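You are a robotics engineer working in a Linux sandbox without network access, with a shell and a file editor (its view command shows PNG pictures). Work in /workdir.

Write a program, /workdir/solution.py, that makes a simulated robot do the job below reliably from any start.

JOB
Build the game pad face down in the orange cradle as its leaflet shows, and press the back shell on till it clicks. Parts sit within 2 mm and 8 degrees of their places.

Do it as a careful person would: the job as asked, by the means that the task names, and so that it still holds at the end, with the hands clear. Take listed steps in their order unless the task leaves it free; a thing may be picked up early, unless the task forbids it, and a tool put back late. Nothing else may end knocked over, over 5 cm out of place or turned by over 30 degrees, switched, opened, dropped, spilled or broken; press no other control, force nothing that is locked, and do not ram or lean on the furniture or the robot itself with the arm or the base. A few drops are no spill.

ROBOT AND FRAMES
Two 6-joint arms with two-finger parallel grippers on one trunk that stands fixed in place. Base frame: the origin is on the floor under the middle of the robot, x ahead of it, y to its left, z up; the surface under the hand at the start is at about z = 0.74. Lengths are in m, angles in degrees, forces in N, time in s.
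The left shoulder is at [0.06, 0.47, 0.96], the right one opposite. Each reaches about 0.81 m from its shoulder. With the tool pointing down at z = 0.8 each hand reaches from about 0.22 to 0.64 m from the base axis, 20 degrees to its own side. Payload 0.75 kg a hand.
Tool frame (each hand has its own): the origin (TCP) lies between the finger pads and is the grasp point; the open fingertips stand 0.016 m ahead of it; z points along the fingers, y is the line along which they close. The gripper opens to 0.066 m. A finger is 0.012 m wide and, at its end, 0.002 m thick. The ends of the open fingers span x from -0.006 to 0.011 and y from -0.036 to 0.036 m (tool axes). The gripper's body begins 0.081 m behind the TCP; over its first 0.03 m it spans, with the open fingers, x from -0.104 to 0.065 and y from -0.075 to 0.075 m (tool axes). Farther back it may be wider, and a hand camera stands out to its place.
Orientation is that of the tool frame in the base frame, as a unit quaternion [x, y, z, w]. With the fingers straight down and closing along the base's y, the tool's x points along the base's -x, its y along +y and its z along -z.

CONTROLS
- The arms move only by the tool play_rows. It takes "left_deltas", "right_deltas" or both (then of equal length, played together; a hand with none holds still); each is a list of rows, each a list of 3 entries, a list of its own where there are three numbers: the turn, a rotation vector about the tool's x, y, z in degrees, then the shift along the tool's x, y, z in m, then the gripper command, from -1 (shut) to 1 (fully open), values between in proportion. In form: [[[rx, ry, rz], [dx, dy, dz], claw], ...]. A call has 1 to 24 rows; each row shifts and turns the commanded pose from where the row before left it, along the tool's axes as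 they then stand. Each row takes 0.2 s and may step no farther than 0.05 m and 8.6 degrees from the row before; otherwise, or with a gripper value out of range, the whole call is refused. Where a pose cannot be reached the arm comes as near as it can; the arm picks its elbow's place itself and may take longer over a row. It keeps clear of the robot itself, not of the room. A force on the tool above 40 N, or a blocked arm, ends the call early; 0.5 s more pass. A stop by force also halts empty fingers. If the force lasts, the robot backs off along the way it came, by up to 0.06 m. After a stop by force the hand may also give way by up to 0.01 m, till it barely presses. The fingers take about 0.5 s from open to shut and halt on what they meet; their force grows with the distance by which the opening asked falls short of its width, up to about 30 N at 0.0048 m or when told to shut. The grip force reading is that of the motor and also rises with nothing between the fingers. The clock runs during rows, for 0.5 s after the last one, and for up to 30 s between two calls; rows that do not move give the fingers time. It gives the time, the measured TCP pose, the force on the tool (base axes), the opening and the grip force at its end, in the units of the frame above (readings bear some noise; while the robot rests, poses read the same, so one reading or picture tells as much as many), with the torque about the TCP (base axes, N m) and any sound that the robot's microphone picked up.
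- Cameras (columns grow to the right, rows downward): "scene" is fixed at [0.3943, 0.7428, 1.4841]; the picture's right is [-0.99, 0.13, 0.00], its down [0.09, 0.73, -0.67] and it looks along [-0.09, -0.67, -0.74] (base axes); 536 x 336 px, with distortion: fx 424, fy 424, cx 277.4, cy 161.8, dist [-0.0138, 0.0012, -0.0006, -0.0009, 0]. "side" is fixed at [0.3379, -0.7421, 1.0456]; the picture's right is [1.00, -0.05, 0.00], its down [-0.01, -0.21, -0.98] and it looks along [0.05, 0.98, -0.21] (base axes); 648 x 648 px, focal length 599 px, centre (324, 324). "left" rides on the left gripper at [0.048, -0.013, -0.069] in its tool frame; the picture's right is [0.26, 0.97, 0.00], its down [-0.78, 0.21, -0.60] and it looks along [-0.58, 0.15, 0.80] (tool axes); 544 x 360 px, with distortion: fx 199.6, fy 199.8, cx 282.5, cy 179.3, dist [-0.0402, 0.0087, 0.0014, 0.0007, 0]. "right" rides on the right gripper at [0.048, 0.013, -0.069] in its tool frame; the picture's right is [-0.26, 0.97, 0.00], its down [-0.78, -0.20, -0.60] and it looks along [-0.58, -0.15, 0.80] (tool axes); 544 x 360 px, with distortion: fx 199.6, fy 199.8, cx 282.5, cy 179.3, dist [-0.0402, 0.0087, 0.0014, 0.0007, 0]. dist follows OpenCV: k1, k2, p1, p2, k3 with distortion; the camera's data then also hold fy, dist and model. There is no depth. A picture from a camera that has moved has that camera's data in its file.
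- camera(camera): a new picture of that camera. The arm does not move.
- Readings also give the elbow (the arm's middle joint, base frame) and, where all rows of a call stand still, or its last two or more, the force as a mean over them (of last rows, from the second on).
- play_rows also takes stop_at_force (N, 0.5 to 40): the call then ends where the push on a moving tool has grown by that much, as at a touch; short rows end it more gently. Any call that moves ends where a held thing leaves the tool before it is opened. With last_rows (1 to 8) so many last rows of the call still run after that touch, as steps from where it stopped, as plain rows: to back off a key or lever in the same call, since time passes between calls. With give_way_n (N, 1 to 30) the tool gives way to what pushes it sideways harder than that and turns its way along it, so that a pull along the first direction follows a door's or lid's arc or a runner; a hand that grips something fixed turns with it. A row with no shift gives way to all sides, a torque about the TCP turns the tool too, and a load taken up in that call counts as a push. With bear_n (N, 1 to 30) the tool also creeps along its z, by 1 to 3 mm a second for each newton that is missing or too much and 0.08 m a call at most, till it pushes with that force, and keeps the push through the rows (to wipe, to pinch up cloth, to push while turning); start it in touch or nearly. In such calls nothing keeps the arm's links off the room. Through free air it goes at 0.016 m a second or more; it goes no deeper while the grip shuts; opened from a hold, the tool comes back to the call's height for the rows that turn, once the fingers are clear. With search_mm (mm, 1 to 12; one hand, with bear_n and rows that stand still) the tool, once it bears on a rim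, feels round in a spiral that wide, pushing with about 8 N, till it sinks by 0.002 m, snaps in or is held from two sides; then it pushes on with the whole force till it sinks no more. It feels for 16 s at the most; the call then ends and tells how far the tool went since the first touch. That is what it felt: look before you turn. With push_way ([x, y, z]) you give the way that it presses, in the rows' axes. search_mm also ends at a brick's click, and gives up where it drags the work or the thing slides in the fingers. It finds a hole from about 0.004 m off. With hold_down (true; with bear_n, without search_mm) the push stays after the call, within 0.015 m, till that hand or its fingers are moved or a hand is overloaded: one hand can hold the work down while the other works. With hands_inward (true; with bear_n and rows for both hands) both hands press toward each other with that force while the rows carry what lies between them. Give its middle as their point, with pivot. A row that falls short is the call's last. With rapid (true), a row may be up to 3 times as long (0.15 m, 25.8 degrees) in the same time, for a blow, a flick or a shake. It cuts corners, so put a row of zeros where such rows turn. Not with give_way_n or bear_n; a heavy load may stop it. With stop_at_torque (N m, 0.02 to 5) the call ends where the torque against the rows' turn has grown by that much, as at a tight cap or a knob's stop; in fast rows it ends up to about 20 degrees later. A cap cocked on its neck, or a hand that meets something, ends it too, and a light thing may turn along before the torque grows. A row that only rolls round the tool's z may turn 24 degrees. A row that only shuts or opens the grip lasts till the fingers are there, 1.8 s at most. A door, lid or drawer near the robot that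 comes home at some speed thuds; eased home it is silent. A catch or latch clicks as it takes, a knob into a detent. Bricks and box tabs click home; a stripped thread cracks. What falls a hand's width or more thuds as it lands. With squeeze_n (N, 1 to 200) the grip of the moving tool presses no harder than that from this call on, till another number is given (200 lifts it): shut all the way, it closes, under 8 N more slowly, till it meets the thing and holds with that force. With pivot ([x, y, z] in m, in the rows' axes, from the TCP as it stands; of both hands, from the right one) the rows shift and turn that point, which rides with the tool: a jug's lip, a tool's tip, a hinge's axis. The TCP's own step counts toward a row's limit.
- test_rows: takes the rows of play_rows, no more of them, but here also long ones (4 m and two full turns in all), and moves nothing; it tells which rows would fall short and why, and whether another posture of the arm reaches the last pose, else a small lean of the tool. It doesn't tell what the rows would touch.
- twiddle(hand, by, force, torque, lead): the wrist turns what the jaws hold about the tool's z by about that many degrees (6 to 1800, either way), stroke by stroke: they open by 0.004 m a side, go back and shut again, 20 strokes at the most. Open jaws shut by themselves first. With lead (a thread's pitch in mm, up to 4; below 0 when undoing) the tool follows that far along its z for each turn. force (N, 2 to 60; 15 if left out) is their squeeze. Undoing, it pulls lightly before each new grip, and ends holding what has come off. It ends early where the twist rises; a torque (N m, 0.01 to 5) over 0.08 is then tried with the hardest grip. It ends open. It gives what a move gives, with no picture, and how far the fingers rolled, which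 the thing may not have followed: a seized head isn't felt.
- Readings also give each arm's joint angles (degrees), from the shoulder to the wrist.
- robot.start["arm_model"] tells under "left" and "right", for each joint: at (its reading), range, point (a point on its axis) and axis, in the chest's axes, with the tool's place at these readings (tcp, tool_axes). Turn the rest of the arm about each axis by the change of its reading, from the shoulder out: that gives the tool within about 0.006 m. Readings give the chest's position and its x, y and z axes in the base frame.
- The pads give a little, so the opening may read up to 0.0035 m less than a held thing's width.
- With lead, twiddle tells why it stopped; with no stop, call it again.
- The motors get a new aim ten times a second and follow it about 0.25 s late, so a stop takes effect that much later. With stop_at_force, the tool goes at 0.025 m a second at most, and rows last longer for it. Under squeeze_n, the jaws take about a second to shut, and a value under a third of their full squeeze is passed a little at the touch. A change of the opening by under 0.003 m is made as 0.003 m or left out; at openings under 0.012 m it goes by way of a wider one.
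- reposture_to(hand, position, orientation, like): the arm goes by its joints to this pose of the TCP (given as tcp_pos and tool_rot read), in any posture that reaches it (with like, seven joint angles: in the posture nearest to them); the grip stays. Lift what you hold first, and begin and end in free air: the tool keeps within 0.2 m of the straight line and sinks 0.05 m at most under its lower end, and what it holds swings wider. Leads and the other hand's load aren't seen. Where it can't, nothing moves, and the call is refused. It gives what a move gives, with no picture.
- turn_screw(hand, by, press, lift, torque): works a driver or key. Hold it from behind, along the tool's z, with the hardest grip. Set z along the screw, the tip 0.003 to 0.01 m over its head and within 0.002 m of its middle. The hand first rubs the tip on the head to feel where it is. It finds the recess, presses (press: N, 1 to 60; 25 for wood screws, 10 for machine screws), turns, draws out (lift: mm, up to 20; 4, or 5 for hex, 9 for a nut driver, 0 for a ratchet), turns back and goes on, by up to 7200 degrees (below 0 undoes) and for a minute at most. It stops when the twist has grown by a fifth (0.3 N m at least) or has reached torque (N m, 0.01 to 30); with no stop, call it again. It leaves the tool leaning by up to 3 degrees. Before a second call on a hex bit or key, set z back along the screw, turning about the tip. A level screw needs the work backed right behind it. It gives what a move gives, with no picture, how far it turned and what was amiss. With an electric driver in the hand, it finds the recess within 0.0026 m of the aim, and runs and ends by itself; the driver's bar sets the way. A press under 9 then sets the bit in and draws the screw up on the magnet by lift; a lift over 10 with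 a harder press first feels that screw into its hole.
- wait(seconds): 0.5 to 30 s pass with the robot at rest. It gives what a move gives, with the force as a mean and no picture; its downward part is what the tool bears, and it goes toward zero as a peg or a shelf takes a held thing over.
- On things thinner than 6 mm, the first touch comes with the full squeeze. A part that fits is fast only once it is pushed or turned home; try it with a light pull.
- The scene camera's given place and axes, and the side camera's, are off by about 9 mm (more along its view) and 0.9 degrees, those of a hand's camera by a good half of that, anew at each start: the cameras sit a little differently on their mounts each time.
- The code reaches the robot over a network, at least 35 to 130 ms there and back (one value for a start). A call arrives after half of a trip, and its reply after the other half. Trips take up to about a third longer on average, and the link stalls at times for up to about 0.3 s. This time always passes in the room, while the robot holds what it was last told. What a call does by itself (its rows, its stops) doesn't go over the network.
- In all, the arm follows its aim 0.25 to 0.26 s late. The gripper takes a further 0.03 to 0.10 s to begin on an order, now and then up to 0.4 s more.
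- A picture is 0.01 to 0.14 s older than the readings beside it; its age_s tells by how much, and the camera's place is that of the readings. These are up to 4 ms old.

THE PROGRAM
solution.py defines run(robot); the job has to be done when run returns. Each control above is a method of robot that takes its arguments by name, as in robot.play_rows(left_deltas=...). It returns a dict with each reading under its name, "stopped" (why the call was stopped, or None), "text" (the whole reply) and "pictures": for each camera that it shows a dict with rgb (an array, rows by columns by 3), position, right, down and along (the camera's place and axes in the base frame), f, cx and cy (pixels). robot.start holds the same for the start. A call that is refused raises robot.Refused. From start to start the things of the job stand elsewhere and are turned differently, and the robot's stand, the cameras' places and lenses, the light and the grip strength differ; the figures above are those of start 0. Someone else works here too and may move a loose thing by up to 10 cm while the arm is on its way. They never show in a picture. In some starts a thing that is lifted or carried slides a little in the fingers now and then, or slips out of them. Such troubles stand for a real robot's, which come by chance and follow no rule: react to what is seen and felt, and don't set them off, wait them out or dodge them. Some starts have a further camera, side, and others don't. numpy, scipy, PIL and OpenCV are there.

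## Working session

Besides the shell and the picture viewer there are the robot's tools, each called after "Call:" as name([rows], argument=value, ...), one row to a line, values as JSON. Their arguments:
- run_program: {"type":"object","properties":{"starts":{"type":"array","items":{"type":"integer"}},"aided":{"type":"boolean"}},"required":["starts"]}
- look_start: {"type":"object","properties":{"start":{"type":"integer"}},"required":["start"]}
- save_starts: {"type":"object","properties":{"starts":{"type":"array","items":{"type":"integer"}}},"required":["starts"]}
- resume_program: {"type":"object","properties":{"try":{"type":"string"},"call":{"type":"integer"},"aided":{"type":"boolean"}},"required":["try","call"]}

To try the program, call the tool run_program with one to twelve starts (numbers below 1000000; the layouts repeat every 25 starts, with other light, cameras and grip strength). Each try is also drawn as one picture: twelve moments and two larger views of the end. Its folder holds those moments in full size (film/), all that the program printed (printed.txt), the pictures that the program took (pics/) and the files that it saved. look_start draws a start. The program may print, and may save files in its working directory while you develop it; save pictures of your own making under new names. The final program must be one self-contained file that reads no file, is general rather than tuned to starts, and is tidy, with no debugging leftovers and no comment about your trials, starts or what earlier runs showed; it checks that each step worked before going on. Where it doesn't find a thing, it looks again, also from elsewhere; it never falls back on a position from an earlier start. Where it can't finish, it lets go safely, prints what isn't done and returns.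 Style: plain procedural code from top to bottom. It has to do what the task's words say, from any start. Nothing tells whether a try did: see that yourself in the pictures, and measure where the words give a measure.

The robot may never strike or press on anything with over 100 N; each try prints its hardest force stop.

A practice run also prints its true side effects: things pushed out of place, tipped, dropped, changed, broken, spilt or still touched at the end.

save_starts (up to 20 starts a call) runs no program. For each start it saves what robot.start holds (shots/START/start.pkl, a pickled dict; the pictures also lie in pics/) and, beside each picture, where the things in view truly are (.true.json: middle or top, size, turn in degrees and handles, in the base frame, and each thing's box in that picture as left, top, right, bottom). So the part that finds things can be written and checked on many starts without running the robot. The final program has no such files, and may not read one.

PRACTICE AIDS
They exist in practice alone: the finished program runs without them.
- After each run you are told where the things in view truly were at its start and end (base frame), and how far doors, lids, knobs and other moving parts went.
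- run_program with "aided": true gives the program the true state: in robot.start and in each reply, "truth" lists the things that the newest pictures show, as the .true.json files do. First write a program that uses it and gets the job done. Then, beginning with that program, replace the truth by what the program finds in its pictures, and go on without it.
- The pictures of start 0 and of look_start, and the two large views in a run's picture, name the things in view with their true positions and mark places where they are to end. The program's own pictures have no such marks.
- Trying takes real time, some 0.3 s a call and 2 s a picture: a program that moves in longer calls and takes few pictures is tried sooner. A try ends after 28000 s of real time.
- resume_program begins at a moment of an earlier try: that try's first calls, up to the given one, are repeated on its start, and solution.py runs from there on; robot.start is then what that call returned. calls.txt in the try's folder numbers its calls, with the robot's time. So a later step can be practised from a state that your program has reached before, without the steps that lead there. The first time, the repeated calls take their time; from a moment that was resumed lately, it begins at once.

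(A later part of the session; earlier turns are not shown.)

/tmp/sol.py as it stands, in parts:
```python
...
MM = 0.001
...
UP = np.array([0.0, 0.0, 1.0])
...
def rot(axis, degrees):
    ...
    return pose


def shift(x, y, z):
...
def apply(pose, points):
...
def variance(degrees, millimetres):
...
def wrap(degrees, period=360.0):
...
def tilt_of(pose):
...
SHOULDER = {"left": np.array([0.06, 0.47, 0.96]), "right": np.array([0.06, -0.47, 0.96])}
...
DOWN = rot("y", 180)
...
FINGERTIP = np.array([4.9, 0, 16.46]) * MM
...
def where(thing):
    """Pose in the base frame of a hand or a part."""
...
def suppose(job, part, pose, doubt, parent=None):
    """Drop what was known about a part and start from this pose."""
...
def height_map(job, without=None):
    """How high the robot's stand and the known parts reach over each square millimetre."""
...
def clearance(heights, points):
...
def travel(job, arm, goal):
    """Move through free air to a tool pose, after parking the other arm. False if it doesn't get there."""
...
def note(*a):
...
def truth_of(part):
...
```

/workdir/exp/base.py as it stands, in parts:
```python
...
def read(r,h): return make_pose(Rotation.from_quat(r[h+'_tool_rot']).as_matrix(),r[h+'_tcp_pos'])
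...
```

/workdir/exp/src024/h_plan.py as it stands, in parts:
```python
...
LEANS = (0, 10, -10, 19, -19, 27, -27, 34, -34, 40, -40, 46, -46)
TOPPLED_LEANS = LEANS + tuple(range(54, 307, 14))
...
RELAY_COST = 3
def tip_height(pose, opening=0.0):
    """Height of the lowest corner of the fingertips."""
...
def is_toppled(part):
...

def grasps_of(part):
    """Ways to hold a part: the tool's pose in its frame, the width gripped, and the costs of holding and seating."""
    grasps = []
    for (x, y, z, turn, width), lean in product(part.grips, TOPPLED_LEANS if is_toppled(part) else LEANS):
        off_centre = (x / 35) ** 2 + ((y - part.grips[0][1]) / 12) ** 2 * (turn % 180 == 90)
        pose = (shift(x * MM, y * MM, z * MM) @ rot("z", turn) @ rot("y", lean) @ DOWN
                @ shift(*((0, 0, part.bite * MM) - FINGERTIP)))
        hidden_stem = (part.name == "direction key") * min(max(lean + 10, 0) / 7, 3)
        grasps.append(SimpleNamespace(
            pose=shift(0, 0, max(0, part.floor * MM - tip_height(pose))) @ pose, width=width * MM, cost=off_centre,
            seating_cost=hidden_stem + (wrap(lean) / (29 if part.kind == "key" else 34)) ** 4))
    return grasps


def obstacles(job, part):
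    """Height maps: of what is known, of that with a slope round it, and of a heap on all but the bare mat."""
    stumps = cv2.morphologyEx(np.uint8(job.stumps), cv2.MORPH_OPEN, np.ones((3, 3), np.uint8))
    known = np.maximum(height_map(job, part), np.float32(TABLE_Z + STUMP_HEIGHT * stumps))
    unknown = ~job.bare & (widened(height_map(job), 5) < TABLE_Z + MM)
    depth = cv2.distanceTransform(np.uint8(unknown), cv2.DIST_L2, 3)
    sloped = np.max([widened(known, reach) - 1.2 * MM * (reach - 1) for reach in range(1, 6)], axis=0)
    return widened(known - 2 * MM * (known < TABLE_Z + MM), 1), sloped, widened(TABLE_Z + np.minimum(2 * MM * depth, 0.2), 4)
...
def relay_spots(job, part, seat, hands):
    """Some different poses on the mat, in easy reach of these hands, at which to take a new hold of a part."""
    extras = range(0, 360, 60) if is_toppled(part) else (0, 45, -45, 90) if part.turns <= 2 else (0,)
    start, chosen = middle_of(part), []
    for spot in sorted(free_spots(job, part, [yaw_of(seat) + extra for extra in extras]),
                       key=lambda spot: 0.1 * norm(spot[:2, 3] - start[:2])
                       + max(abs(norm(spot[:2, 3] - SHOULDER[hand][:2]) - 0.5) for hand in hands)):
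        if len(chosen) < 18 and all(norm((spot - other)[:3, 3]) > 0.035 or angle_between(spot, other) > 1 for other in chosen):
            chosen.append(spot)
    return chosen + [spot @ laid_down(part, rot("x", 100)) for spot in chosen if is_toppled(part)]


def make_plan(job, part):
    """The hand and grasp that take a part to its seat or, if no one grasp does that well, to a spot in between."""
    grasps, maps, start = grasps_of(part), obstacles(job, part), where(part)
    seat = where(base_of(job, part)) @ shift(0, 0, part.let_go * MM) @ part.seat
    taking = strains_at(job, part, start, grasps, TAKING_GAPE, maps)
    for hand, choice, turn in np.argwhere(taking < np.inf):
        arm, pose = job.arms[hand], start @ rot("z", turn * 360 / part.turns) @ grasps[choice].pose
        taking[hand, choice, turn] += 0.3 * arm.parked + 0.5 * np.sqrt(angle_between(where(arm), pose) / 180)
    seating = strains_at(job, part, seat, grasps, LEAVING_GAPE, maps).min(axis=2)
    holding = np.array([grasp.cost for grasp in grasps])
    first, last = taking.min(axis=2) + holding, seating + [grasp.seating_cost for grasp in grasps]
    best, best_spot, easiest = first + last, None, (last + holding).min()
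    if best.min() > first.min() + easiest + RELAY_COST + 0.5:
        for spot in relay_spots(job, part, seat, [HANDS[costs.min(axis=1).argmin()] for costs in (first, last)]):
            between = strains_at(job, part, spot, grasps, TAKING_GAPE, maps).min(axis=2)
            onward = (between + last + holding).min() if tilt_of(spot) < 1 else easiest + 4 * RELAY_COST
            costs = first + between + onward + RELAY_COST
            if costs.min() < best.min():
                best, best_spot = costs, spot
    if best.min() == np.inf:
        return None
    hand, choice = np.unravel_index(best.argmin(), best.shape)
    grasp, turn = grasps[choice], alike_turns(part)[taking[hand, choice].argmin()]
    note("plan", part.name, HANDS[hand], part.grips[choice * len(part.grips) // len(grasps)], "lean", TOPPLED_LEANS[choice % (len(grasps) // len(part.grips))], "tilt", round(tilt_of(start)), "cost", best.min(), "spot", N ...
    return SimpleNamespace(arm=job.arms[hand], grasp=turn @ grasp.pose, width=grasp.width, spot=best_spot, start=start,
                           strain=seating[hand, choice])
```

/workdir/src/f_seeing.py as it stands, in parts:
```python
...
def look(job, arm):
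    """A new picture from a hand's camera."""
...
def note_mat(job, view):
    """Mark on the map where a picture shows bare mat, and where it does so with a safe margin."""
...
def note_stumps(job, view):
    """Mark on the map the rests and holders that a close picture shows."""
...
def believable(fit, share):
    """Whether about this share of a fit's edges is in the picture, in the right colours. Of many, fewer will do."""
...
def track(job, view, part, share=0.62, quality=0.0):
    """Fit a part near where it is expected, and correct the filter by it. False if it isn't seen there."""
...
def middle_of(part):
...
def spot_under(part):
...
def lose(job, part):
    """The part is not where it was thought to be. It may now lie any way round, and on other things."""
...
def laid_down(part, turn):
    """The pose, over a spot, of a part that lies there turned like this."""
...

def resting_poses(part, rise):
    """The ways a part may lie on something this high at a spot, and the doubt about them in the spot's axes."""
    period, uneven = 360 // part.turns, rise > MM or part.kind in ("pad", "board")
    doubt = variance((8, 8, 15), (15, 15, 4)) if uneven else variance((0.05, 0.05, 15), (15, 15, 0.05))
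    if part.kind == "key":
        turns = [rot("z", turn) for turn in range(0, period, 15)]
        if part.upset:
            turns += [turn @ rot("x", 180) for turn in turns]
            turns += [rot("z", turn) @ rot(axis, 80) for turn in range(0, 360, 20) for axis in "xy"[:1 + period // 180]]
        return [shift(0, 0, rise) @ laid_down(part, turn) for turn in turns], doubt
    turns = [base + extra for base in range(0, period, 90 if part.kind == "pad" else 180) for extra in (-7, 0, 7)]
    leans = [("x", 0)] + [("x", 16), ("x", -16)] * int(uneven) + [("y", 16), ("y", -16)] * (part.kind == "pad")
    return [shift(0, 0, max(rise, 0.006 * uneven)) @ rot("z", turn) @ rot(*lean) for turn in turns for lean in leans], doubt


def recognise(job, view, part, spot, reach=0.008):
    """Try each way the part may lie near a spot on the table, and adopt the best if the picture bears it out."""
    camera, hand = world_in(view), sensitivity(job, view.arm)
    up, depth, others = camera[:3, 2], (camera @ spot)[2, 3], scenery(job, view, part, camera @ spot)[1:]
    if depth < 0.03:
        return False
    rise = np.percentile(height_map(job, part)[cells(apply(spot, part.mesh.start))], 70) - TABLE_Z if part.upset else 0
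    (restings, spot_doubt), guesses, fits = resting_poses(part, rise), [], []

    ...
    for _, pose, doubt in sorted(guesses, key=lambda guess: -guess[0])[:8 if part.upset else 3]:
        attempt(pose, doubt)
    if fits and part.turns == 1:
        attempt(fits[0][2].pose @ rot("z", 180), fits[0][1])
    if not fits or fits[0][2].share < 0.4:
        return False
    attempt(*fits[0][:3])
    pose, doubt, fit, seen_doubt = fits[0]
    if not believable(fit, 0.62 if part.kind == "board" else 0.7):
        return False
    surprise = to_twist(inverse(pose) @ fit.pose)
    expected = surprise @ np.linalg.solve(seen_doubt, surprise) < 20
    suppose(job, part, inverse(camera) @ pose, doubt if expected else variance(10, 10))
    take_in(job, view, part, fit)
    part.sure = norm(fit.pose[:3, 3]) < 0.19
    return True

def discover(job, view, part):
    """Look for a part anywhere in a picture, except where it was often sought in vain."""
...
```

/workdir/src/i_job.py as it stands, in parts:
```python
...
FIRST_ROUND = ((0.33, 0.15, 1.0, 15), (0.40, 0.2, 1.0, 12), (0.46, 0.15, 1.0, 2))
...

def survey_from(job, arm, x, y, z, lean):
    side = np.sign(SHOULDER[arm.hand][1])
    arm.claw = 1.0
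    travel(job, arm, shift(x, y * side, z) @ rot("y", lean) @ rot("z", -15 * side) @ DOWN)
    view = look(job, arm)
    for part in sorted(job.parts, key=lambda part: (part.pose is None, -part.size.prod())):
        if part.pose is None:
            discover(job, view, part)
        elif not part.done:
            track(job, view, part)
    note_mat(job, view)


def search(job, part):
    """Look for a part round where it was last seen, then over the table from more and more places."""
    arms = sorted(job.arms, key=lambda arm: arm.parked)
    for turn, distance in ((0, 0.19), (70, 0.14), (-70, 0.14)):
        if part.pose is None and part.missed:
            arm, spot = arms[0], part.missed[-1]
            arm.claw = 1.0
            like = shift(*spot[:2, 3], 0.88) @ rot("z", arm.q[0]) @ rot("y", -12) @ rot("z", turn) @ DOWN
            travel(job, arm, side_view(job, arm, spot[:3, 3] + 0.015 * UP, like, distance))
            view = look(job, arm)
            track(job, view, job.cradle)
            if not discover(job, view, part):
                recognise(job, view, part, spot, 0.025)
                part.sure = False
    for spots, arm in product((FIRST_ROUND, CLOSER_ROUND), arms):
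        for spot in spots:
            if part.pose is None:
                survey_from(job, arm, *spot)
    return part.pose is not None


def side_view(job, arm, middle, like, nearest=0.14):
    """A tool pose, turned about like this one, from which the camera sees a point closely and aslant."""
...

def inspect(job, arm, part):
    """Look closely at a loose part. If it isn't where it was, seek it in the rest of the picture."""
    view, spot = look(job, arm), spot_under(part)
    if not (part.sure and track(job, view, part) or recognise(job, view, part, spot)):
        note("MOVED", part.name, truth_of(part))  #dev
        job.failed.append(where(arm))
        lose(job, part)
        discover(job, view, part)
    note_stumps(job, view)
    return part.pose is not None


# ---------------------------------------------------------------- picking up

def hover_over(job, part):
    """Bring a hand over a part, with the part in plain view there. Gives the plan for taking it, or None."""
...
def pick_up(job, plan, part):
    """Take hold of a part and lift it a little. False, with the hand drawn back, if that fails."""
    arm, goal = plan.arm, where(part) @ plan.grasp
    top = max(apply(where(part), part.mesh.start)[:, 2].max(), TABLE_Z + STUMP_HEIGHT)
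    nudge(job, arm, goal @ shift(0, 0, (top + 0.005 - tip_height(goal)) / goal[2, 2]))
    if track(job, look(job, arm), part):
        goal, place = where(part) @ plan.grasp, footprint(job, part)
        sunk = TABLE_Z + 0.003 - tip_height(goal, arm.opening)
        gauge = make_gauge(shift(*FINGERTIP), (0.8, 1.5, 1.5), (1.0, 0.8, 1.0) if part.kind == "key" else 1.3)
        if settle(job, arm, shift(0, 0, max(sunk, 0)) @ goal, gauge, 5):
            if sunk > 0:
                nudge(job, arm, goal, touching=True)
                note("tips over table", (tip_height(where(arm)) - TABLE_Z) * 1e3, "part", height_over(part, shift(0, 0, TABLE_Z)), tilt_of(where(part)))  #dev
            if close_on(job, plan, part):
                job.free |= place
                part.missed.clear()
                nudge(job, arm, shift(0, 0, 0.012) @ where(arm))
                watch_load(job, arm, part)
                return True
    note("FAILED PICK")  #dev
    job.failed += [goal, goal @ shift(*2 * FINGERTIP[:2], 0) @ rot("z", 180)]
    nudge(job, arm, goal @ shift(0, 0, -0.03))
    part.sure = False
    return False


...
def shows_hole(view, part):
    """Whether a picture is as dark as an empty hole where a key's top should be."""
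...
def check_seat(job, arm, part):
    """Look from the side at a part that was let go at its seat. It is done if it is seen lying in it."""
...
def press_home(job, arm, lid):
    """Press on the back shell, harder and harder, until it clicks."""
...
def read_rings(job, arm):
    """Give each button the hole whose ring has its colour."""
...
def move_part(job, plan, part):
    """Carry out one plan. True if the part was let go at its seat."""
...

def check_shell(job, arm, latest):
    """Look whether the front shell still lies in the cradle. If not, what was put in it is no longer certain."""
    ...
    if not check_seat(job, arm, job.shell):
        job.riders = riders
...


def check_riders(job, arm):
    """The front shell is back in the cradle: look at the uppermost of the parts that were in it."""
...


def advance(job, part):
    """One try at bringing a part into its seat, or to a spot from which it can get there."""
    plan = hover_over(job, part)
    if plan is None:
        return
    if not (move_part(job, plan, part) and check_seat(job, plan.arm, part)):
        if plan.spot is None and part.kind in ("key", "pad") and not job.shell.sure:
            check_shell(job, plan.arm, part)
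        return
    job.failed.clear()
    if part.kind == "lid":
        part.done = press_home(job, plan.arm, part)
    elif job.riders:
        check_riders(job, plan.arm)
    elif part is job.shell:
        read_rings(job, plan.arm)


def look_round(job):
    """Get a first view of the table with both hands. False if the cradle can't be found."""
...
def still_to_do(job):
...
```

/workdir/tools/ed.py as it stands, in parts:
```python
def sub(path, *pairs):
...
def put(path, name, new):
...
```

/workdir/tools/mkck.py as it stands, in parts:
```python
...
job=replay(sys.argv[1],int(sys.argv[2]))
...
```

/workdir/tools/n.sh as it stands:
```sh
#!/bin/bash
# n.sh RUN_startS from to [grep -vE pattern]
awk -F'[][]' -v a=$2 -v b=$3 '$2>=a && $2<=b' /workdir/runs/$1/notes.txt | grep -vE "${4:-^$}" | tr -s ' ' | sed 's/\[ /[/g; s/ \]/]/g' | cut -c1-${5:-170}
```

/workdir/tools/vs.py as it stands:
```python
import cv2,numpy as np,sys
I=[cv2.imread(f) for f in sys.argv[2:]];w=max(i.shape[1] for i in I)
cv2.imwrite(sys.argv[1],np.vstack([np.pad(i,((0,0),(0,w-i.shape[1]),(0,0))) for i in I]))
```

View /workdir/v/a.png

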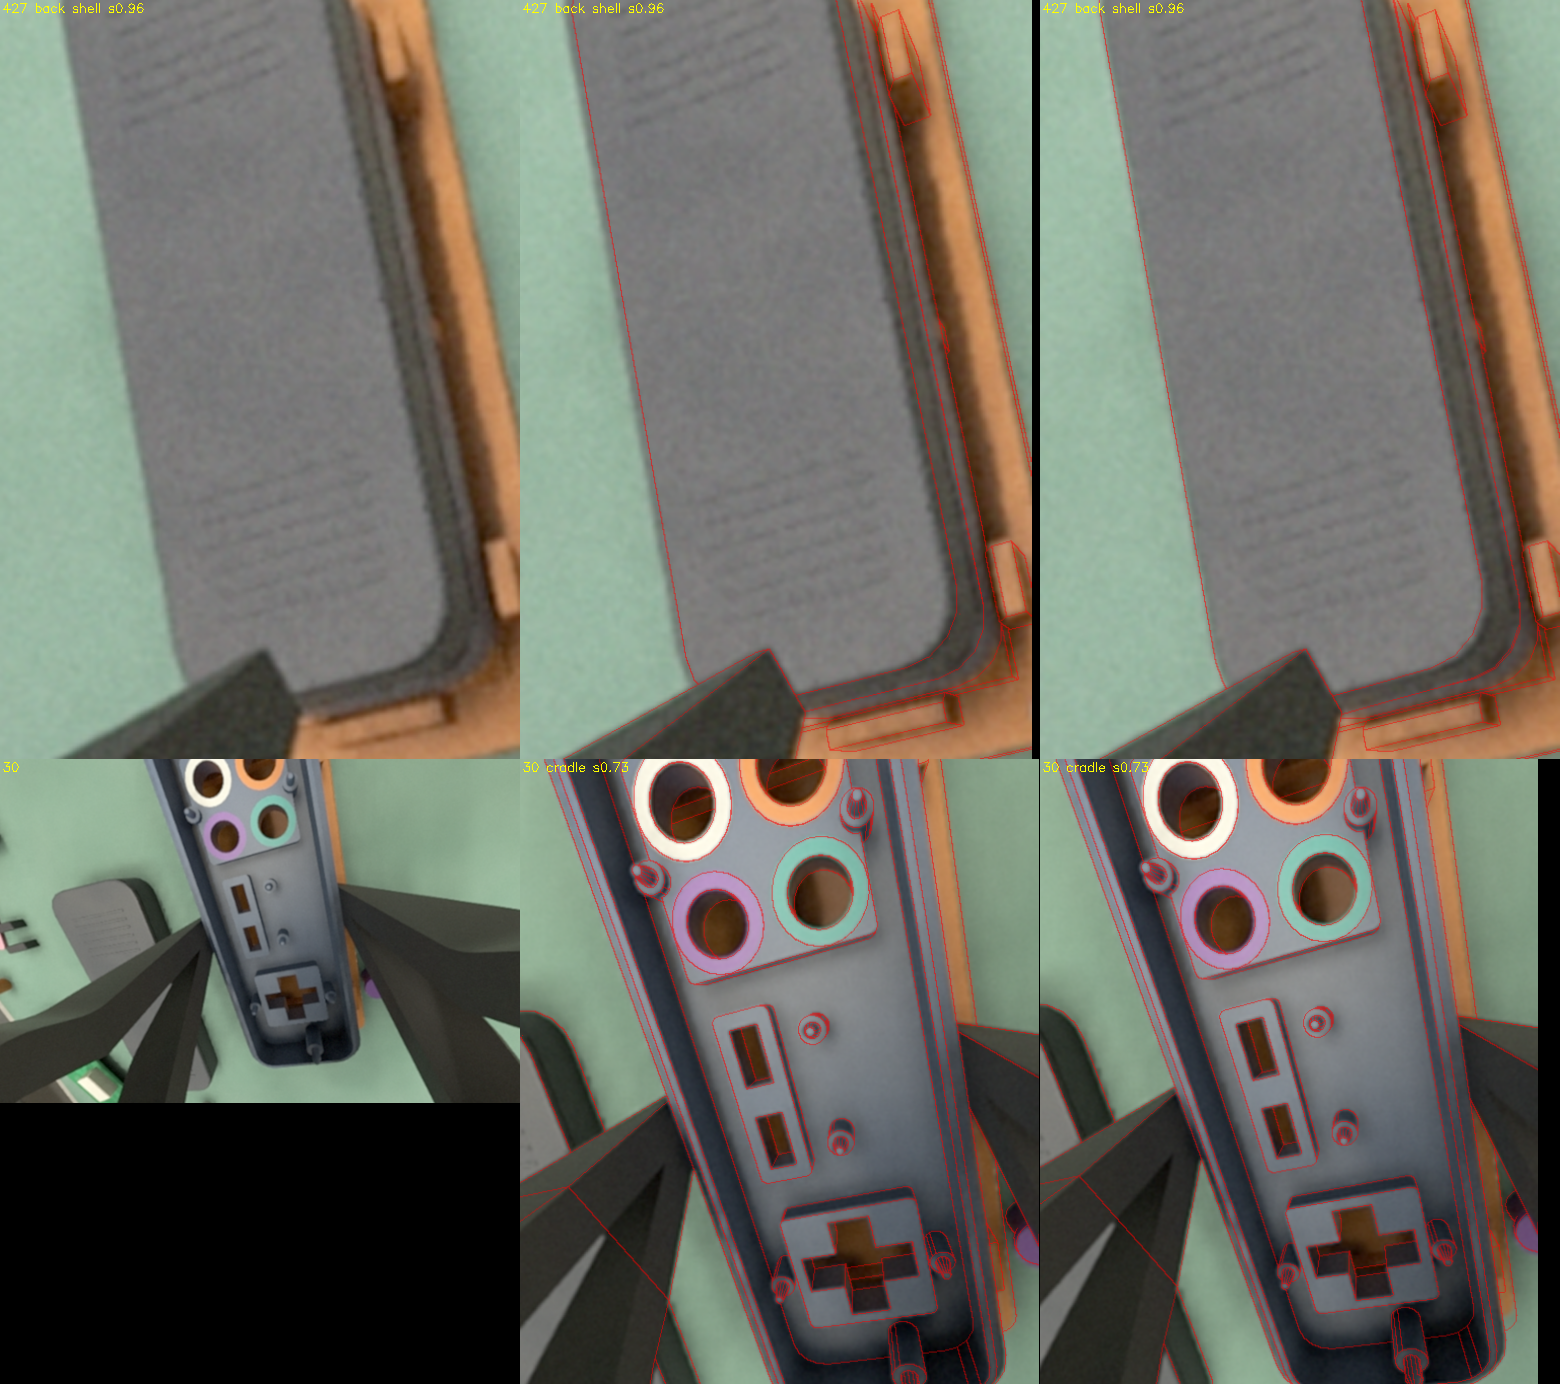

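```bash
cd /workdir && export OMP_NUM_THREADS=1 OPENBLAS_NUM_THREADS=1; bash tools/n.sh 024_start205 216 232 "xxx" 170; echo;  bash tools/n.sh 024_start215 356 372 "xxx" 250; echo; bash tools/n.sh 024_start219 204 214 "xxx" 170;  echo; bash tools/n.sh 024_start219 338 348 "recognise" 170
```

```text
[216] nudge [-1.01 -2.82 -0.06 -0.92 2.74 1.31] miss [-1.72 0.57 0.9]
[217] plan white button left (0, 0, 13.4, 0, 15) lean -10 tilt 0 cost 0.59 spot None q [-67. 46. 77. 11. 54. -74.]
[220] recognise white button s0.88 q0.64 n125 t0.01 d0.14 [-0.4 -0.47 -0.62 -1.12 2.25 2.73]
[220] recognise white button s0.88 q0.64 n125 t0.01 d0.14 [-0.4 -0.47 -0.62 -1.12 2.25 2.73]
[220] plan white button left (0, 0, 13.4, 0, 15) lean -10 tilt 0 cost 0.32 spot None q [-68. 46. 77. 11. 54. -73.]
[223] track white button s0.84 q0.70 n84 t0.01 d0.13 [0.01 0.38 1.7 0.33 1.56 3.54]
[223] plan white button left (0, 0, 13.4, 0, 15) lean -10 tilt 0 cost 0.22 spot None q [-68. 46. 77. 11. 54. -74.]
[224] nudge [0.47 3.7 -0.57 0.49 -2.84 -1.32] miss [0.1 -0.74 -0.59]
[225] track white button s0.43 q0.15 n53 t0.01 d0.10 [-0.03 0.1 1.18 0.42 0.55 1.07]
[225] FAILED PICK
[226] nudge [-0.33 -2.23 -0.07 -0.36 2.66 -0.01] miss [-0.27 -1.54 0.65]
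[228] track cradle s0.93 q0.51 n875 t0.00 d0.17 [-0.5 -0.23 0.13 -0.04 -0.35 -0.34]
[228] track front shell s0.92 q0.47 n1001 t0.02 d0.16 [-0.07 -0.16 -0.15 -0.06 0.55 0.05]
[228] RESULT front shell True [-0.09 -0.15 -0.14 -0.05 0.32 0.3] TRUE [513, 35, 763] y-90 t0
[228] plan white button left (0, 0, 13.4, 0, 15) lean 10 tilt 0 cost 0.50 spot None q [-60. 44. 80. -11. 51. -114.]
[230] recognise white button s0.77 q0.64 n110 t0.01 d0.14 [0.44 -0.44 0.85 -2.34 -2. 2.88]
[230] recognise white button s0.77 q0.64 n110 t0.01 d0.14 [0.44 -0.44 0.85 -2.34 -2. 2.88]
[230] plan white button left (0, 0, 13.4, 0, 15) lean 10 tilt 0 cost 0.23 spot None q [-60. 44. 81. -11. 51. -115.]

[356] recognise direction contact pad s0.99 q0.80 n739 t0.01 d0.14 [-0.09 0.39 -0.22 -3.19 -3.77 -5.99]
[356] recognise direction contact pad s0.99 q0.81 n738 t0.01 d0.14 [-0.11 0.38 6.78 -2.39 -3.61 -5.98]
[356] recognise direction contact pad s0.99 q0.81 n738 t0.01 d0.14 [15.89 1.43 -7.11 -3.28 0.63 -6.07]
[356] recognise direction contact pad s0.99 q0.81 n738 t0.01 d0.14 [-0.11 0.38 6.78 -2.39 -3.61 -5.98]
[356] plan direction contact pad right (0, -10, 1, 90, 38) lean -19 tilt 0 cost 2.36 spot None q [74. 54. 64. -22. 59. 85.]
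[359] track direction contact pad s0.96 q0.76 n494 t0.01 d0.14 [-0.16 -0.09 0.1 -0.87 -1.13 -1.32]
[359] plan direction contact pad right (0, -10, 1, 90, 38) lean -19 tilt 0 cost 2.08 spot None q [74. 54. 65. -22. 58. 85.]
[360] nudge [-1.06 2.8 -0.71 -0.31 -2.19 -0.05] miss [-0.27 0.43 4.22]
[361] track direction contact pad s0.98 q0.64 n572 t0.01 d0.12 [-0.22 0.02 -0.05 -0.05 -0.64 -0.44]
[362] nudge [-0.61 1.87 -0.83 -0.04 -0.95 -0.21] miss [-0.7 0.28 3.18]
[363] nudge [-0.05 0.48 -0.29 -0.09 0.01 -0.1] miss [-0.72 0.46 2.68]
[363] FAILED PICK
[364] STOP None
[364] nudge [0.96 -2.73 0.95 0.32 2.06 0.04] miss [9.22 -1.15 -21.46]
[364] plan direction contact pad right (0, 10, 1, 90, 38) lean 10 tilt 0 cost 4.74 spot None q [62. 66. 39. 9. 80. 60.]
[368] recognise direction contact pad s0.97 q0.74 n328 t0.01 d0.18 [0.04 0.6 0.06 -1.57 -4.35 -5.21]
[368] recognise direction contact pad s0.97 q0.74 n331 t0.01 d0.18 [0.06 0.58 -6.92 -2.1 -4.16 -5.24]
[368] recognise direction contact pad s0.97 q0.74 n330 t0.01 d0.18 [-1. -15.31 7. 1.28 -4.67 -5.1]
[368] recognise direction contact pad s0.97 q0.74 n330 t0.01 d0.18 [-1. -15.31 7. 1.28 -4.67 -5.1]
[368] plan direction contact pad right (0, -6, 1, 90, 38) lean -19 tilt 1 cost 4.81 spot None q [74. 54. 63. -21. 60. 84.]
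[371] track direction contact pad s0.97 q0.73 n527 t0.01 d0.13 [-0.28 -0.64 0.07 -1.47 -2.04 -2.7]
[371] plan direction contact pad right (0, 10, 1, 90, 38) lean 10 tilt 1 cost 4.80 spot None q [62. 66. 38. 9. 81. 60.]

[204] track front shell s0.88 q0.55 n898 t0.01 d0.15 [-0.2 -0.02 -0.09 1. -0.3 -0.06]
[204] track teal button s1.00 q0.86 n99 t0.00 d0.16 [-0.44 1.28 -2.15 1.51 0.5 2.05]
[204] RESULT teal button True [-0.29 0.05 -0.3 -0. 0.14 -0.17] TRUE [523, -80, 755] y-149 t0
[204] ===== white button t 292.10
[204] plan white button right (0, 0, 13.4, 0, 15) lean 10 tilt 0 cost 0.44 spot None q [46. 36. 97. -8. 38. -146.]
[206] recognise white button s0.88 q0.35 n74 t0.01 d0.15 [-0.05 -0.03 -2.31 -0.63 -0.03 0.49]
[206] recognise white button s0.88 q0.35 n74 t0.01 d0.15 [-0.05 -0.03 -2.31 -0.63 -0.03 0.49]
[206] plan white button right (0, 0, 13.4, 0, 15) lean 10 tilt 0 cost 0.54 spot None q [47. 37. 96. -10. 40. -133.]
[209] track white button s0.86 q0.19 n57 t0.01 d0.15 [-0.03 0.01 7.89 -0.42 -0.27 0.26]
[209] plan white button right (0, 0, 13.4, 0, 15) lean 10 tilt 0 cost 0.37 spot None q [46. 37. 96. -10. 40. -134.]
[210] nudge [-0.56 3.95 -0.3 -0.22 -4.03 -0.96] miss [0.14 0.39 -0.47]
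[211] track white button s0.55 q0.24 n52 t0.01 d0.12 [0.06 -0.02 -8.98 -1.33 1.07 2.82]
[211] FAILED PICK
[212] nudge [0.12 -2.83 0.52 0.85 2.32 -0.84] miss [-1.22 -0.04 0.05]
[212] plan white button right (0, 0, 13.4, 0, 15) lean 10 tilt 0 cost 0.64 spot None q [48. 44. 81. -10. 60. -59.]
[214] recognise white button s0.75 q0.38 n51 t0.01 d0.17 [-0.06 0.03 13.36 -0.37 1.03 0.52]
[214] recognise white button s0.75 q0.38 n51 t0.01 d0.17 [-0.06 0.03 13.36 -0.37 1.03 0.52]
[214] plan white button right (0, 0, 13.4, 0, 15) lean 10 tilt 0 cost 0.47 spot None q [47. 45. 79. -9. 62. -51.]

[340] track button contact pad s0.98 q0.70 n430 t0.01 d0.14 [-0.09 0.09 -0. -0.21 -0.52 0.37]
[340] plan button contact pad right (0, -10, 1, 90, 38) lean -19 tilt 21 cost 2.32 spot None q [54. 52. 69. 33. 56. -144.]
[341] nudge [0.96 3.08 -1.83 0.19 -1.56 -0.09] miss [0.31 0.11 -0.08]
[342] track button contact pad s0.93 q0.66 n443 t0.01 d0.12 [-0.09 -0.4 -0.11 0.01 -0.11 0.07]
[343] nudge [0.83 1.34 -0.36 0.61 -1.4 -0.01] miss [-0.32 -0.94 -0.52]
[344] nudge [0.02 0.45 0.05 0.36 -0.72 -0.3] miss [0.27 1.27 4.17]
[344] tips over table 10.80 part 8.08 21.09
[345] closed 21.50 of 38.00 force 9.40 [-2.3, -2.3, 5.9]
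[346] FAILED PICK
[347] nudge [-1.64 -3.29 1.49 -1.73 3.2 0.52] miss [1.13 -0.12 0.57]
[347] plan button contact pad right (0, -10, 1, 90, 38) lean -10 tilt 21 cost 3.69 spot None q [66. 42. 88. -5. 27. 75.]
```

```bash
cd /workdir && export OMP_NUM_THREADS=1 OPENBLAS_NUM_THREADS=1; python tools/see.py 024_start205 v/a.png 6 250 223:white:r 223:white 225:white:r 225:white 230:white:r 230:white; python tools/see.py 024_start219 v/b.png 6 250 209:white:r 209:white 211:white:r 211:white 214:white:r 214:white; python tools/see.py 023_start104 v/c.png 6 250 343:teal:r 343:teal 347:teal:r 347:teal 172:direction_key:r 172:direction_key;  python tools/vs.py v/a.png v/a.png v/b.png v/c.png;  bash tools/n.sh 023_start104 160 185 "xxx" 120 | awk '!/recognise/ || /s0\.[6-9]/'
```

```text
[160] LOST direction key TRUE [654, -109, 754] y68 t78
[162] nudge [0.25 -2.99 -0.22 0.28 3.19 -0.41] miss [-0.52 0.42 -1.52]
[166] track cradle s0.88 q0.58 n467 t0.00 d0.21 [-0.15 0.07 -0.02 0.45 -0.74 -0.76]
[168] track cradle s0.83 q0.38 n534 t0.00 d0.19 [-0.22 0.09 0.06 0.17 0.2 -0.76]
[170] track cradle s0.98 q0.59 n317 t0.00 d0.15 [0.33 -0.06 -0.04 -0.03 -0.21 0.17]
[172] track cradle s0.93 q0.62 n274 t0.00 d0.41 [0.14 0.15 0.04 -0.13 -0.24 -0.47]
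[172] track back shell s1.00 q0.91 n268 t0.01 d0.36 [-0.25 0.02 -0.06 0.38 0.15 0.43]
[172] track circuit board s0.80 q0.59 n260 t0.00 d0.34 [0.1 0.13 -0.03 0.21 -0.26 -0.01]
[172] track direction contact pad none
[172] track button contact pad s0.98 q0.71 n94 t0.01 d0.38 [-0.38 -0.59 0.39 -0.16 0.28 0.35]
[172] track menu contact pad s1.00 q0.89 n56 t0.00 d0.39 [0.32 -0.81 0. -0.11 -0.1 -0.08]
[172] track orange button s1.00 q0.69 n25 t0.02 d0.43 [0.04 0.21 2.33 -0.28 -0.36 0.2]
[172] track teal button s1.00 q0.67 n27 t0.01 d0.47 [-0.06 -0.12 4.32 0.16 0.22 -0.01]
[172] track white button none
[172] track purple button none
[172] recognise direction key s0.96 q0.64 n44 t0.01 d0.50 [0.01 0. 3.93 -2.06 0.24 -0.08]
[172] recognise direction key s0.93 q0.65 n43 t0.01 d0.50 [0.01 0.01 16.04 -1.31 1.76 -0.07]
[172] recognise direction key s0.89 q0.64 n40 t0.01 d0.50 [0.02 -0.01 -11.39 -1.84 0.55 -0.06]
[172] recognise direction key s0.65 q0.40 n28 t0.02 d0.49 [-0. -0.96 -0.17 0.21 0.14 -0.89]
[172] recognise direction key s0.83 q0.43 n39 t0.02 d0.49 [-0.01 -5.13 -0.91 0.92 -0. -0.]
[172] recognise direction key s0.73 q0.40 n33 t0.02 d0.49 [-0.01 0.44 0.06 -0.11 -0.04 -0.88]
[172] recognise direction key s0.94 q0.62 n47 t0.01 d0.50 [-0. 0.01 28.3 -1.84 1.55 -0.08]
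[172] recognise direction key s0.65 q0.35 n36 t0.03 d0.49 [-0.01 -7.88 -1.39 0.08 0.01 -0.21]
[172] recognise direction key s0.93 q0.65 n43 t0.01 d0.50 [0.01 0.01 16.04 -1.31 1.76 -0.07]
[172] plan direction key right (0, 0, 13.5, 15, 30) lean 40 tilt 0 cost 6.95 spot (array([0.35, -0.25]), 0) q [29. 64. 5
[174] MOVED direction key TRUE [654, -109, 754] y68 t78
[177] track cradle none
[179] track cradle s0.85 q0.43 n388 t0.00 d0.20 [-0.47 0.4 -0.12 -0.04 -0.58 0.51]
[179] recognise direction key s0.71 q0.43 n27 t0.13 d0.55 [0.01 -0. 1.15 1.05 2.82 0.05]
[179] recognise direction key s0.71 q0.43 n27 t0.10 d0.55 [0.01 0.01 -4.88 -8.53 6.13 0.11]
[179] recognise direction key s0.76 q0.50 n28 t0.10 d0.55 [0. -0. -13.41 2.97 10.25 -0.]
[179] recognise direction key s0.77 q0.50 n30 t0.07 d0.55 [-0.01 -0.01 3.11 0.41 10.42 -0.11]
[179] recognise direction key s0.72 q0.41 n26 t0.09 d0.55 [-0.02 -0.01 -12.57 -4.41 8.55 -0.16]
[179] recognise direction key s0.74 q0.40 n26 t0.09 d0.55 [0.01 0.01 -18.56 -1.36 10.09 0.12]
[181] track cradle s0.96 q0.59 n311 t0.00 d0.22 [0.22 -0.08 0.16 2.68 2.62 -0.66]
[181] recognise direction key s0.66 q0.42 n117 t0.01 d0.21 [0. 0.77 0.14 -0.45 -0.11 -0.47]
[181] recognise direction key s0.66 q0.42 n117 t0.01 d0.21 [0. 0.77 0.14 -0.45 -0.11 -0.47]
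[181] recognise direction key s0.65 q0.41 n115 t0.01 d0.21 [0.01 -6. -1.05 -0.51 -0.24 -0.21]
[181] recognise direction key s0.65 q0.41 n115 t0.01 d0.21 [0.01 -6. -1.05 -0.51 -0.24 -0.21]
[183] track cradle s0.94 q0.63 n285 t0.00 d0.42 [0.49 0.09 -0.05 -0.51 -0.69 -0.86]
[183] track back shell s1.00 q0.92 n264 t0.01 d0.36 [-0.45 0.19 -0.06 0.19 -0.35 0.19]
[183] track circuit board s0.82 q0.59 n254 t0.00 d0.34 [-0.07 0.3 -0.15 0.05 -0.17 -0.18]
[183] track direction contact pad none
[183] track button contact pad s0.95 q0.83 n53 t0.01 d0.39 [-0.44 -1.59 -0.21 -0.19 0.18 0.13]
[183] track menu contact pad s1.00 q0.86 n62 t0.00 d0.39 [-0.48 1.64 0.19 -0.15 -0.05 0.16]
[183] track orange button s1.00 q0.76 n25 t0.02 d0.44 [-0. 0.27 0.83 -0.26 -0.12 0.39]
[183] track teal button s1.00 q0.81 n27 t0.01 d0.47 [0.01 -0.05 -0.68 0.1 0.01 -0.16]
[183] track white button none
[183] track purple button none
[183] recognise direction key s0.92 q0.62 n46 t0.01 d0.50 [-0.02 -0. 11.98 -0.42 -0.52 -0.06]
[183] recognise direction key s0.88 q0.55 n42 t0.01 d0.50 [-0.02 -0. 0.52 -0.47 -0.43 -0.1]
[183] recognise direction key s0.94 q0.64 n44 t0.01 d0.50 [-0.01 -0.01 22.64 0.19 -0.85 -0.06]
[183] recognise direction key s0.76 q0.44 n34 t0.02 d0.50 [-0. 6.18 1.09 -2.15 0.27 -1.62]
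[183] recognise direction key s0.70 q0.47 n30 t0.03 d0.50 [-0. -10.27 -1.82 0.54 0.19 -1.47]
[183] recognise direction key s0.92 q0.57 n45 t0.01 d0.50 [-0.01 0. -15.28 1.13 0.99 -0.04]
[183] recognise direction key s0.68 q0.45 n34 t0.02 d0.50 [-0.01 -8.85 -1.56 -0.3 0.13 -0.82]
[183] recognise direction key s0.68 q0.41 n36 t0.03 d0.49 [-0.01 -1.29 -0.23 -2.54 0.02 -0.39]
[183] recognise direction key s0.94 q0.64 n44 t0.01 d0.50 [-0.01 -0.01 22.64 0.19 -0.85 -0.06]
[183] plan direction key right (0, 0, 13.5, 0, 30) lean -40 tilt 0 cost 7.01 spot (array([0.47, -0.25]), 0) q [33. 64. 4
[185] MOVED direction key TRUE [654, -109, 754] y68 t78
```

View /workdir/v/a.png

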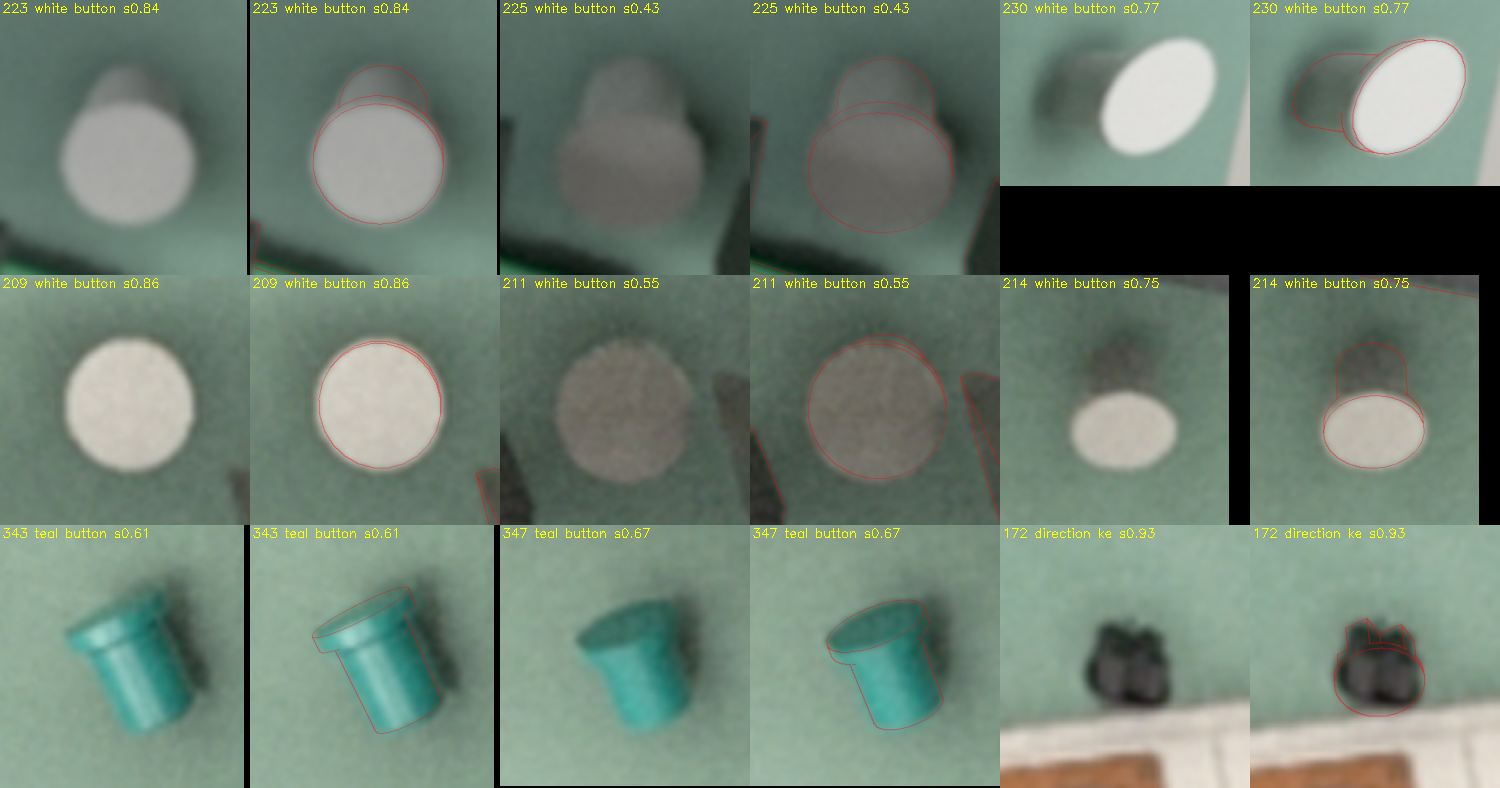

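```bash
cd /workdir && export OMP_NUM_THREADS=1 OPENBLAS_NUM_THREADS=1; python - <<'E'
exec(open('/workdir/tools/ed.py').read())
put('src/i_job.py','inspect','''
def inspect(job, arm, part):
    """Look closely at a loose part. If it isn't where it was, seek it in the rest of the picture."""
    view, spot = look(job, arm), spot_under(part)
    if not (part.sure and track(job, view, part, share_for(part) - 0.08) or recognise(job, view, part, spot)):
        part.sure = part.upset and not part.sure and track(job, view, part, share_for(part))
        if not part.sure:
            note("MOVED", part.name, truth_of(part))  #dev
            job.failed.append(where(arm))
            lose(job, part)
            discover(job, view, part)
    note_stumps(job, view)
    return part.pose is not None
''')
sub('src/i_job.py','''    if track(job, look(job, arm), part):
        goal, place''','''    if track(job, look(job, arm), part, 0.45):
        goal, place''')
sub('src/i_job.py','share_for(part) - 0.08)','min(share_for(part), 0.62))')
put('src/i_job.py','check_shell','''
def review(job, arm, latest):
    """Look over the assembly again. What has left its seat is no longer done."""
    travel(job, arm, side_view(job, arm, middle_of(job.shell), survey_pose(arm, *FIRST_ROUND[-1]), 0.16))
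    view, riders = look(job, arm), [part for part in job.parts if part.done and part.parent is job.shell]
    job.shell.sure = track(job, view, job.shell)
    unseen = [part for part in riders if shows_hole(view, part) or not track(job, view, part)]
    note("REVIEW", job.shell.sure, [part.name for part in unseen if lies_open(job, part)])  #dev
    if job.shell.sure or check_seat(job, arm, job.shell):
        for part in unseen[::-1]:
            if lies_open(job, part):
                check_seat(job, arm, part)
        return
    job.riders = riders + [latest] * (not latest.done and (latest.pose is None or latest.parent is job.shell))
    for part in job.riders:
        part.done = False
        suppose(job, part, None, 0)


def lies_open(job, part):
    return clearance(height_map(job, part), apply(where(part), [part.size * UP])) > -MM
''')
put('src/i_job.py','check_riders','''
def restore_riders(job):
    """The front shell is back in the cradle: until they are looked at, take the parts it held to be in it."""
    while job.riders:
        part = job.riders.pop()
        part.done = True
        suppose(job, part, part.seat, variance(1, 0.5), job.shell)
''')
put('src/i_job.py','advance','''
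def advance(job, part):
    """One try at bringing a part into its seat, or to a spot from which it can get there."""
    plan = hover_over(job, part)
    if plan is None:
        return
    if not (move_part(job, plan, part) and check_seat(job, plan.arm, part)):
        if plan.spot is None and part.kind in ("key", "pad", "board"):
            review(job, plan.arm, part)
        return
    job.failed.clear()
    if part.kind == "lid":
        part.done = press_home(job, plan.arm, part)
    elif part is job.shell and not job.riders:
        read_rings(job, plan.arm)
    elif part is job.shell or still_to_do(job)[0].kind in ("pad", "board"):
        restore_riders(job)
        review(job, plan.arm, part)
''')
put('src/i_job.py','survey_from','''
def survey_pose(arm, x, y, z, lean):
    side = np.sign(SHOULDER[arm.hand][1])
    return shift(x, y * side, z) @ rot("y", lean) @ rot("z", -15 * side) @ DOWN


def survey_from(job, arm, spot):
    arm.claw = 1.0
    travel(job, arm, survey_pose(arm, *spot))
    view = look(job, arm)
    for part in sorted(job.parts, key=lambda part: (part.pose is None, -part.size.prod())):
        if part.pose is None:
            discover(job, view, part)
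        elif not part.done:
            track(job, view, part)
    note_mat(job, view)
''')
sub('src/i_job.py','survey_from(job, arm, *spot)','survey_from(job, arm, spot)',
'''    travel(job, arm, side_view(job, arm, middle_of(job.shell), survey_pose''','''    arm.claw = 1.0
    travel(job, arm, side_view(job, arm, middle_of(job.shell), survey_pose''')
sub('src/f_seeing.py','believable(fit, 0.62 if part.kind == "board" else 0.7)','believable(fit, share_for(part))',
'def recognise(job','''def share_for(part):
    """The share of its edges by which a part is recognised: less, the more often it was missed."""
    return max(0.56, 0.7 - 0.08 * (part.kind == "board") - 0.04 * len(part.missed))


def recognise(job''')
put('src/f_seeing.py','resting_poses','''
def resting_poses(part, rise):
    """The ways a part may lie on something this high at a spot, and the doubt about them in the spot's axes."""
    period = 360 // part.turns
    uneven = rise > MM or part.kind in ("pad", "board") or part.upset and part.kind != "key"
    doubt = variance((8, 8, 15), (15, 15, 4)) if uneven else variance((0.05, 0.05, 15), (15, 15, 0.05))
    if part.kind == "key":
        turns = [rot("z", turn) for turn in range(0, period, 15)]
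        if part.upset:
            turns += [turn @ rot("x", 180) for turn in turns]
            turns += [rot("z", turn) @ rot(axis, tilt) for turn, axis, tilt
                      in product(range(0, 360, 20), "xy"[:1 + period // 180], (30, 55, 80, 105, 135) if uneven else (80,))]
        return [shift(0, 0, rise) @ laid_down(part, turn) for turn in turns], doubt
    turns = [base + extra for base in range(0, period, 90 if part.kind == "pad" else 180) for extra in (-7, 0, 7)]
    leans = [("x", 0)] + [("x", 16), ("x", -16)] * int(uneven) + [("y", 16), ("y", -16)] * (part.kind == "pad")
    return [shift(0, 0, max(rise, 0.006 * uneven)) @ rot("z", turn) @ rot(*lean) for turn in turns for lean in leans], doubt
''')
put('src/h_plan.py','grasps_of','''
def grasps_of(part):
    """Ways to hold a part: the tool's pose in its frame, the width gripped, and the costs of holding and seating."""
    grasps, bite = [], DOWN @ shift(*((0, 0, part.bite * MM) - FINGERTIP))
    for (x, y, z, turn, width), lean in product(part.grips, TOPPLED_LEANS if is_toppled(part) else LEANS):
        off_centre = (x / 35) ** 2 + ((y - part.grips[0][1]) / 12) ** 2 * (turn % 180 == 90)
        pose = shift(x * MM, y * MM, z * MM) @ rot("z", turn) @ rot("y", lean) @ bite
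        hidden_stem = (part.name == "direction key") * min(max(lean + 10, 0) / 7, 3)
        grasps.append(SimpleNamespace(
            pose=shift(0, 0, max(0, part.floor * MM - tip_height(pose))) @ pose, width=width * MM, cost=off_centre,
            seating_cost=hidden_stem + (wrap(lean) / (29 if part.kind == "key" else 34)) ** 4))
        grasps[-1].label = ((x, y, z, turn, width), lean)  #dev
    if is_toppled(part):
        stem = np.ptp(part.mesh.start[part.mesh.start[:, 2] == 0], axis=0)
        holds = [(shift(0, 0, 0.005), stem[1]), (shift(0, 0, 0.005) @ rot("z", 90), stem[0]),
                 (shift(*part.size * UP / 2) @ rot("x", 90), part.size[2])]
        for (frame, width), lean in product(holds[part.turns > 2:], range(0, 360, 15)):
            grasps.append(SimpleNamespace(pose=frame @ rot("y", lean) @ bite, width=width, cost=2, seating_cost=np.inf))
            grasps[-1].label = (("rescue", round(width / MM, 1)), lean)  #dev
    return grasps
''')
sub('src/h_plan.py','''    return chosen + [spot @ laid_down(part, rot("x", 100)) for spot in chosen if is_toppled(part)]''',
'''    tilts = [100] * is_toppled(part) + [180] * (tilt_of(where(part)) > 130)
    return chosen + [spot @ laid_down(part, rot("x", tilt)) for spot in chosen[:12] for tilt in tilts]''',
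'else easiest + 4 * RELAY_COST','else easiest + RELAY_COST * tilt_of(spot) / 25',
'''part.grips[choice * len(part.grips) // len(grasps)], "lean", TOPPLED_LEANS[choice % (len(grasps) // len(part.grips))]''','''grasp.label[0], "lean", grasp.label[1]''')
E
cat tools/mkck.py; cat tools/sum.py
```

```text
# mkck.py RUN_startS call : replay and save the job as a checkpoint
import sys
exec(open('/workdir/tools/off.py').read())
job=replay(sys.argv[1],int(sys.argv[2]))
print("\n".join(n[:150] for n in DEV.notes[-8:]))
d = dict(vars(job)); d.pop("robot"); d["reply"] = dict(job.reply); d["bare"] = np.packbits(job.bare)
pickle.dump(d,open(f'/workdir/runs/{sys.argv[1]}/ck_c{sys.argv[2]}.pkl','wb'))
import sys,glob,re
for d in sorted(glob.glob(f'/workdir/runs/{sys.argv[1]}*'),key=lambda d:int(d.split('start')[1])):
    try: T=open(d+'/notes.txt').read()
    except: print(d,'no notes');continue
    o=[]
    for s in re.split(r'(?=^\[\d+\] =====)',T,flags=re.M):
        L=s.strip().split('\n');m=re.match(r'\[(\d+)\] ===== (.*) t',L[0]);name=''.join(w[:3] for w in m[2].split()[::2]) if m else 'survey'
        ev=''
        for l in L:
            n=re.match(r'\[(\d+)\]',l);n=n[1] if n else ''
            for k,c in (('] closed','c'),('] put down','D'),('at gate','g'),('  rub','r'),('SLIPPED','s'),('LOST',f'<LOST{n}>'),('STOP None',f'<reach{n}>'),('FAILED PICK',f'<nopick{n}>'),('MOVED',f'<moved{n}>'),('REFUSED',f'<ref{n}>'),('PRESS','p'),('Traceback','<CRASH>'),('EVENT',f'<{l.split("EVENT")[-1].strip()[:14]} {n}>')):
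                if k in l: ev+=c
            if 'STOP' in l and 'STOP None' not in l: ev+=f'<force{n}>'
            if 'RESULT' in l and ' True' not in l: ev+=f'<no{n}>'
            if 'heard' in l: ev+='('+l.split('heard:')[1].strip()[:12]+')'
        if ev!='cg' and ev: o.append(f"{name}@{m[1] if m else 0}:{ev}")
    r=re.search(r"RINGS \((.*?)\)",T)
    print(d.split('/')[-1],''.join(w[1] for w in r[1].split()) if r else '',' '.join(o),'|',L[-1])
```

```bash
cd /workdir && export OMP_NUM_THREADS=1 OPENBLAS_NUM_THREADS=1; ls runs/024_start207/; python tools/build.py runs/024_start207/ck_8.pkl
```

```text
calls.txt
ck_1.pkl
ck_10.pkl
ck_11.pkl
ck_12.pkl
ck_13.pkl
ck_2.pkl
ck_3.pkl
ck_4.pkl
ck_5.pkl
ck_6.pkl
ck_7.pkl
ck_8.pkl
ck_9.pkl
film
film.png
log.pkl
notes.txt
pics
printed.txt
solution.py
resume at call ['237', '316.0', 's', 'camera']
1980 lines
```

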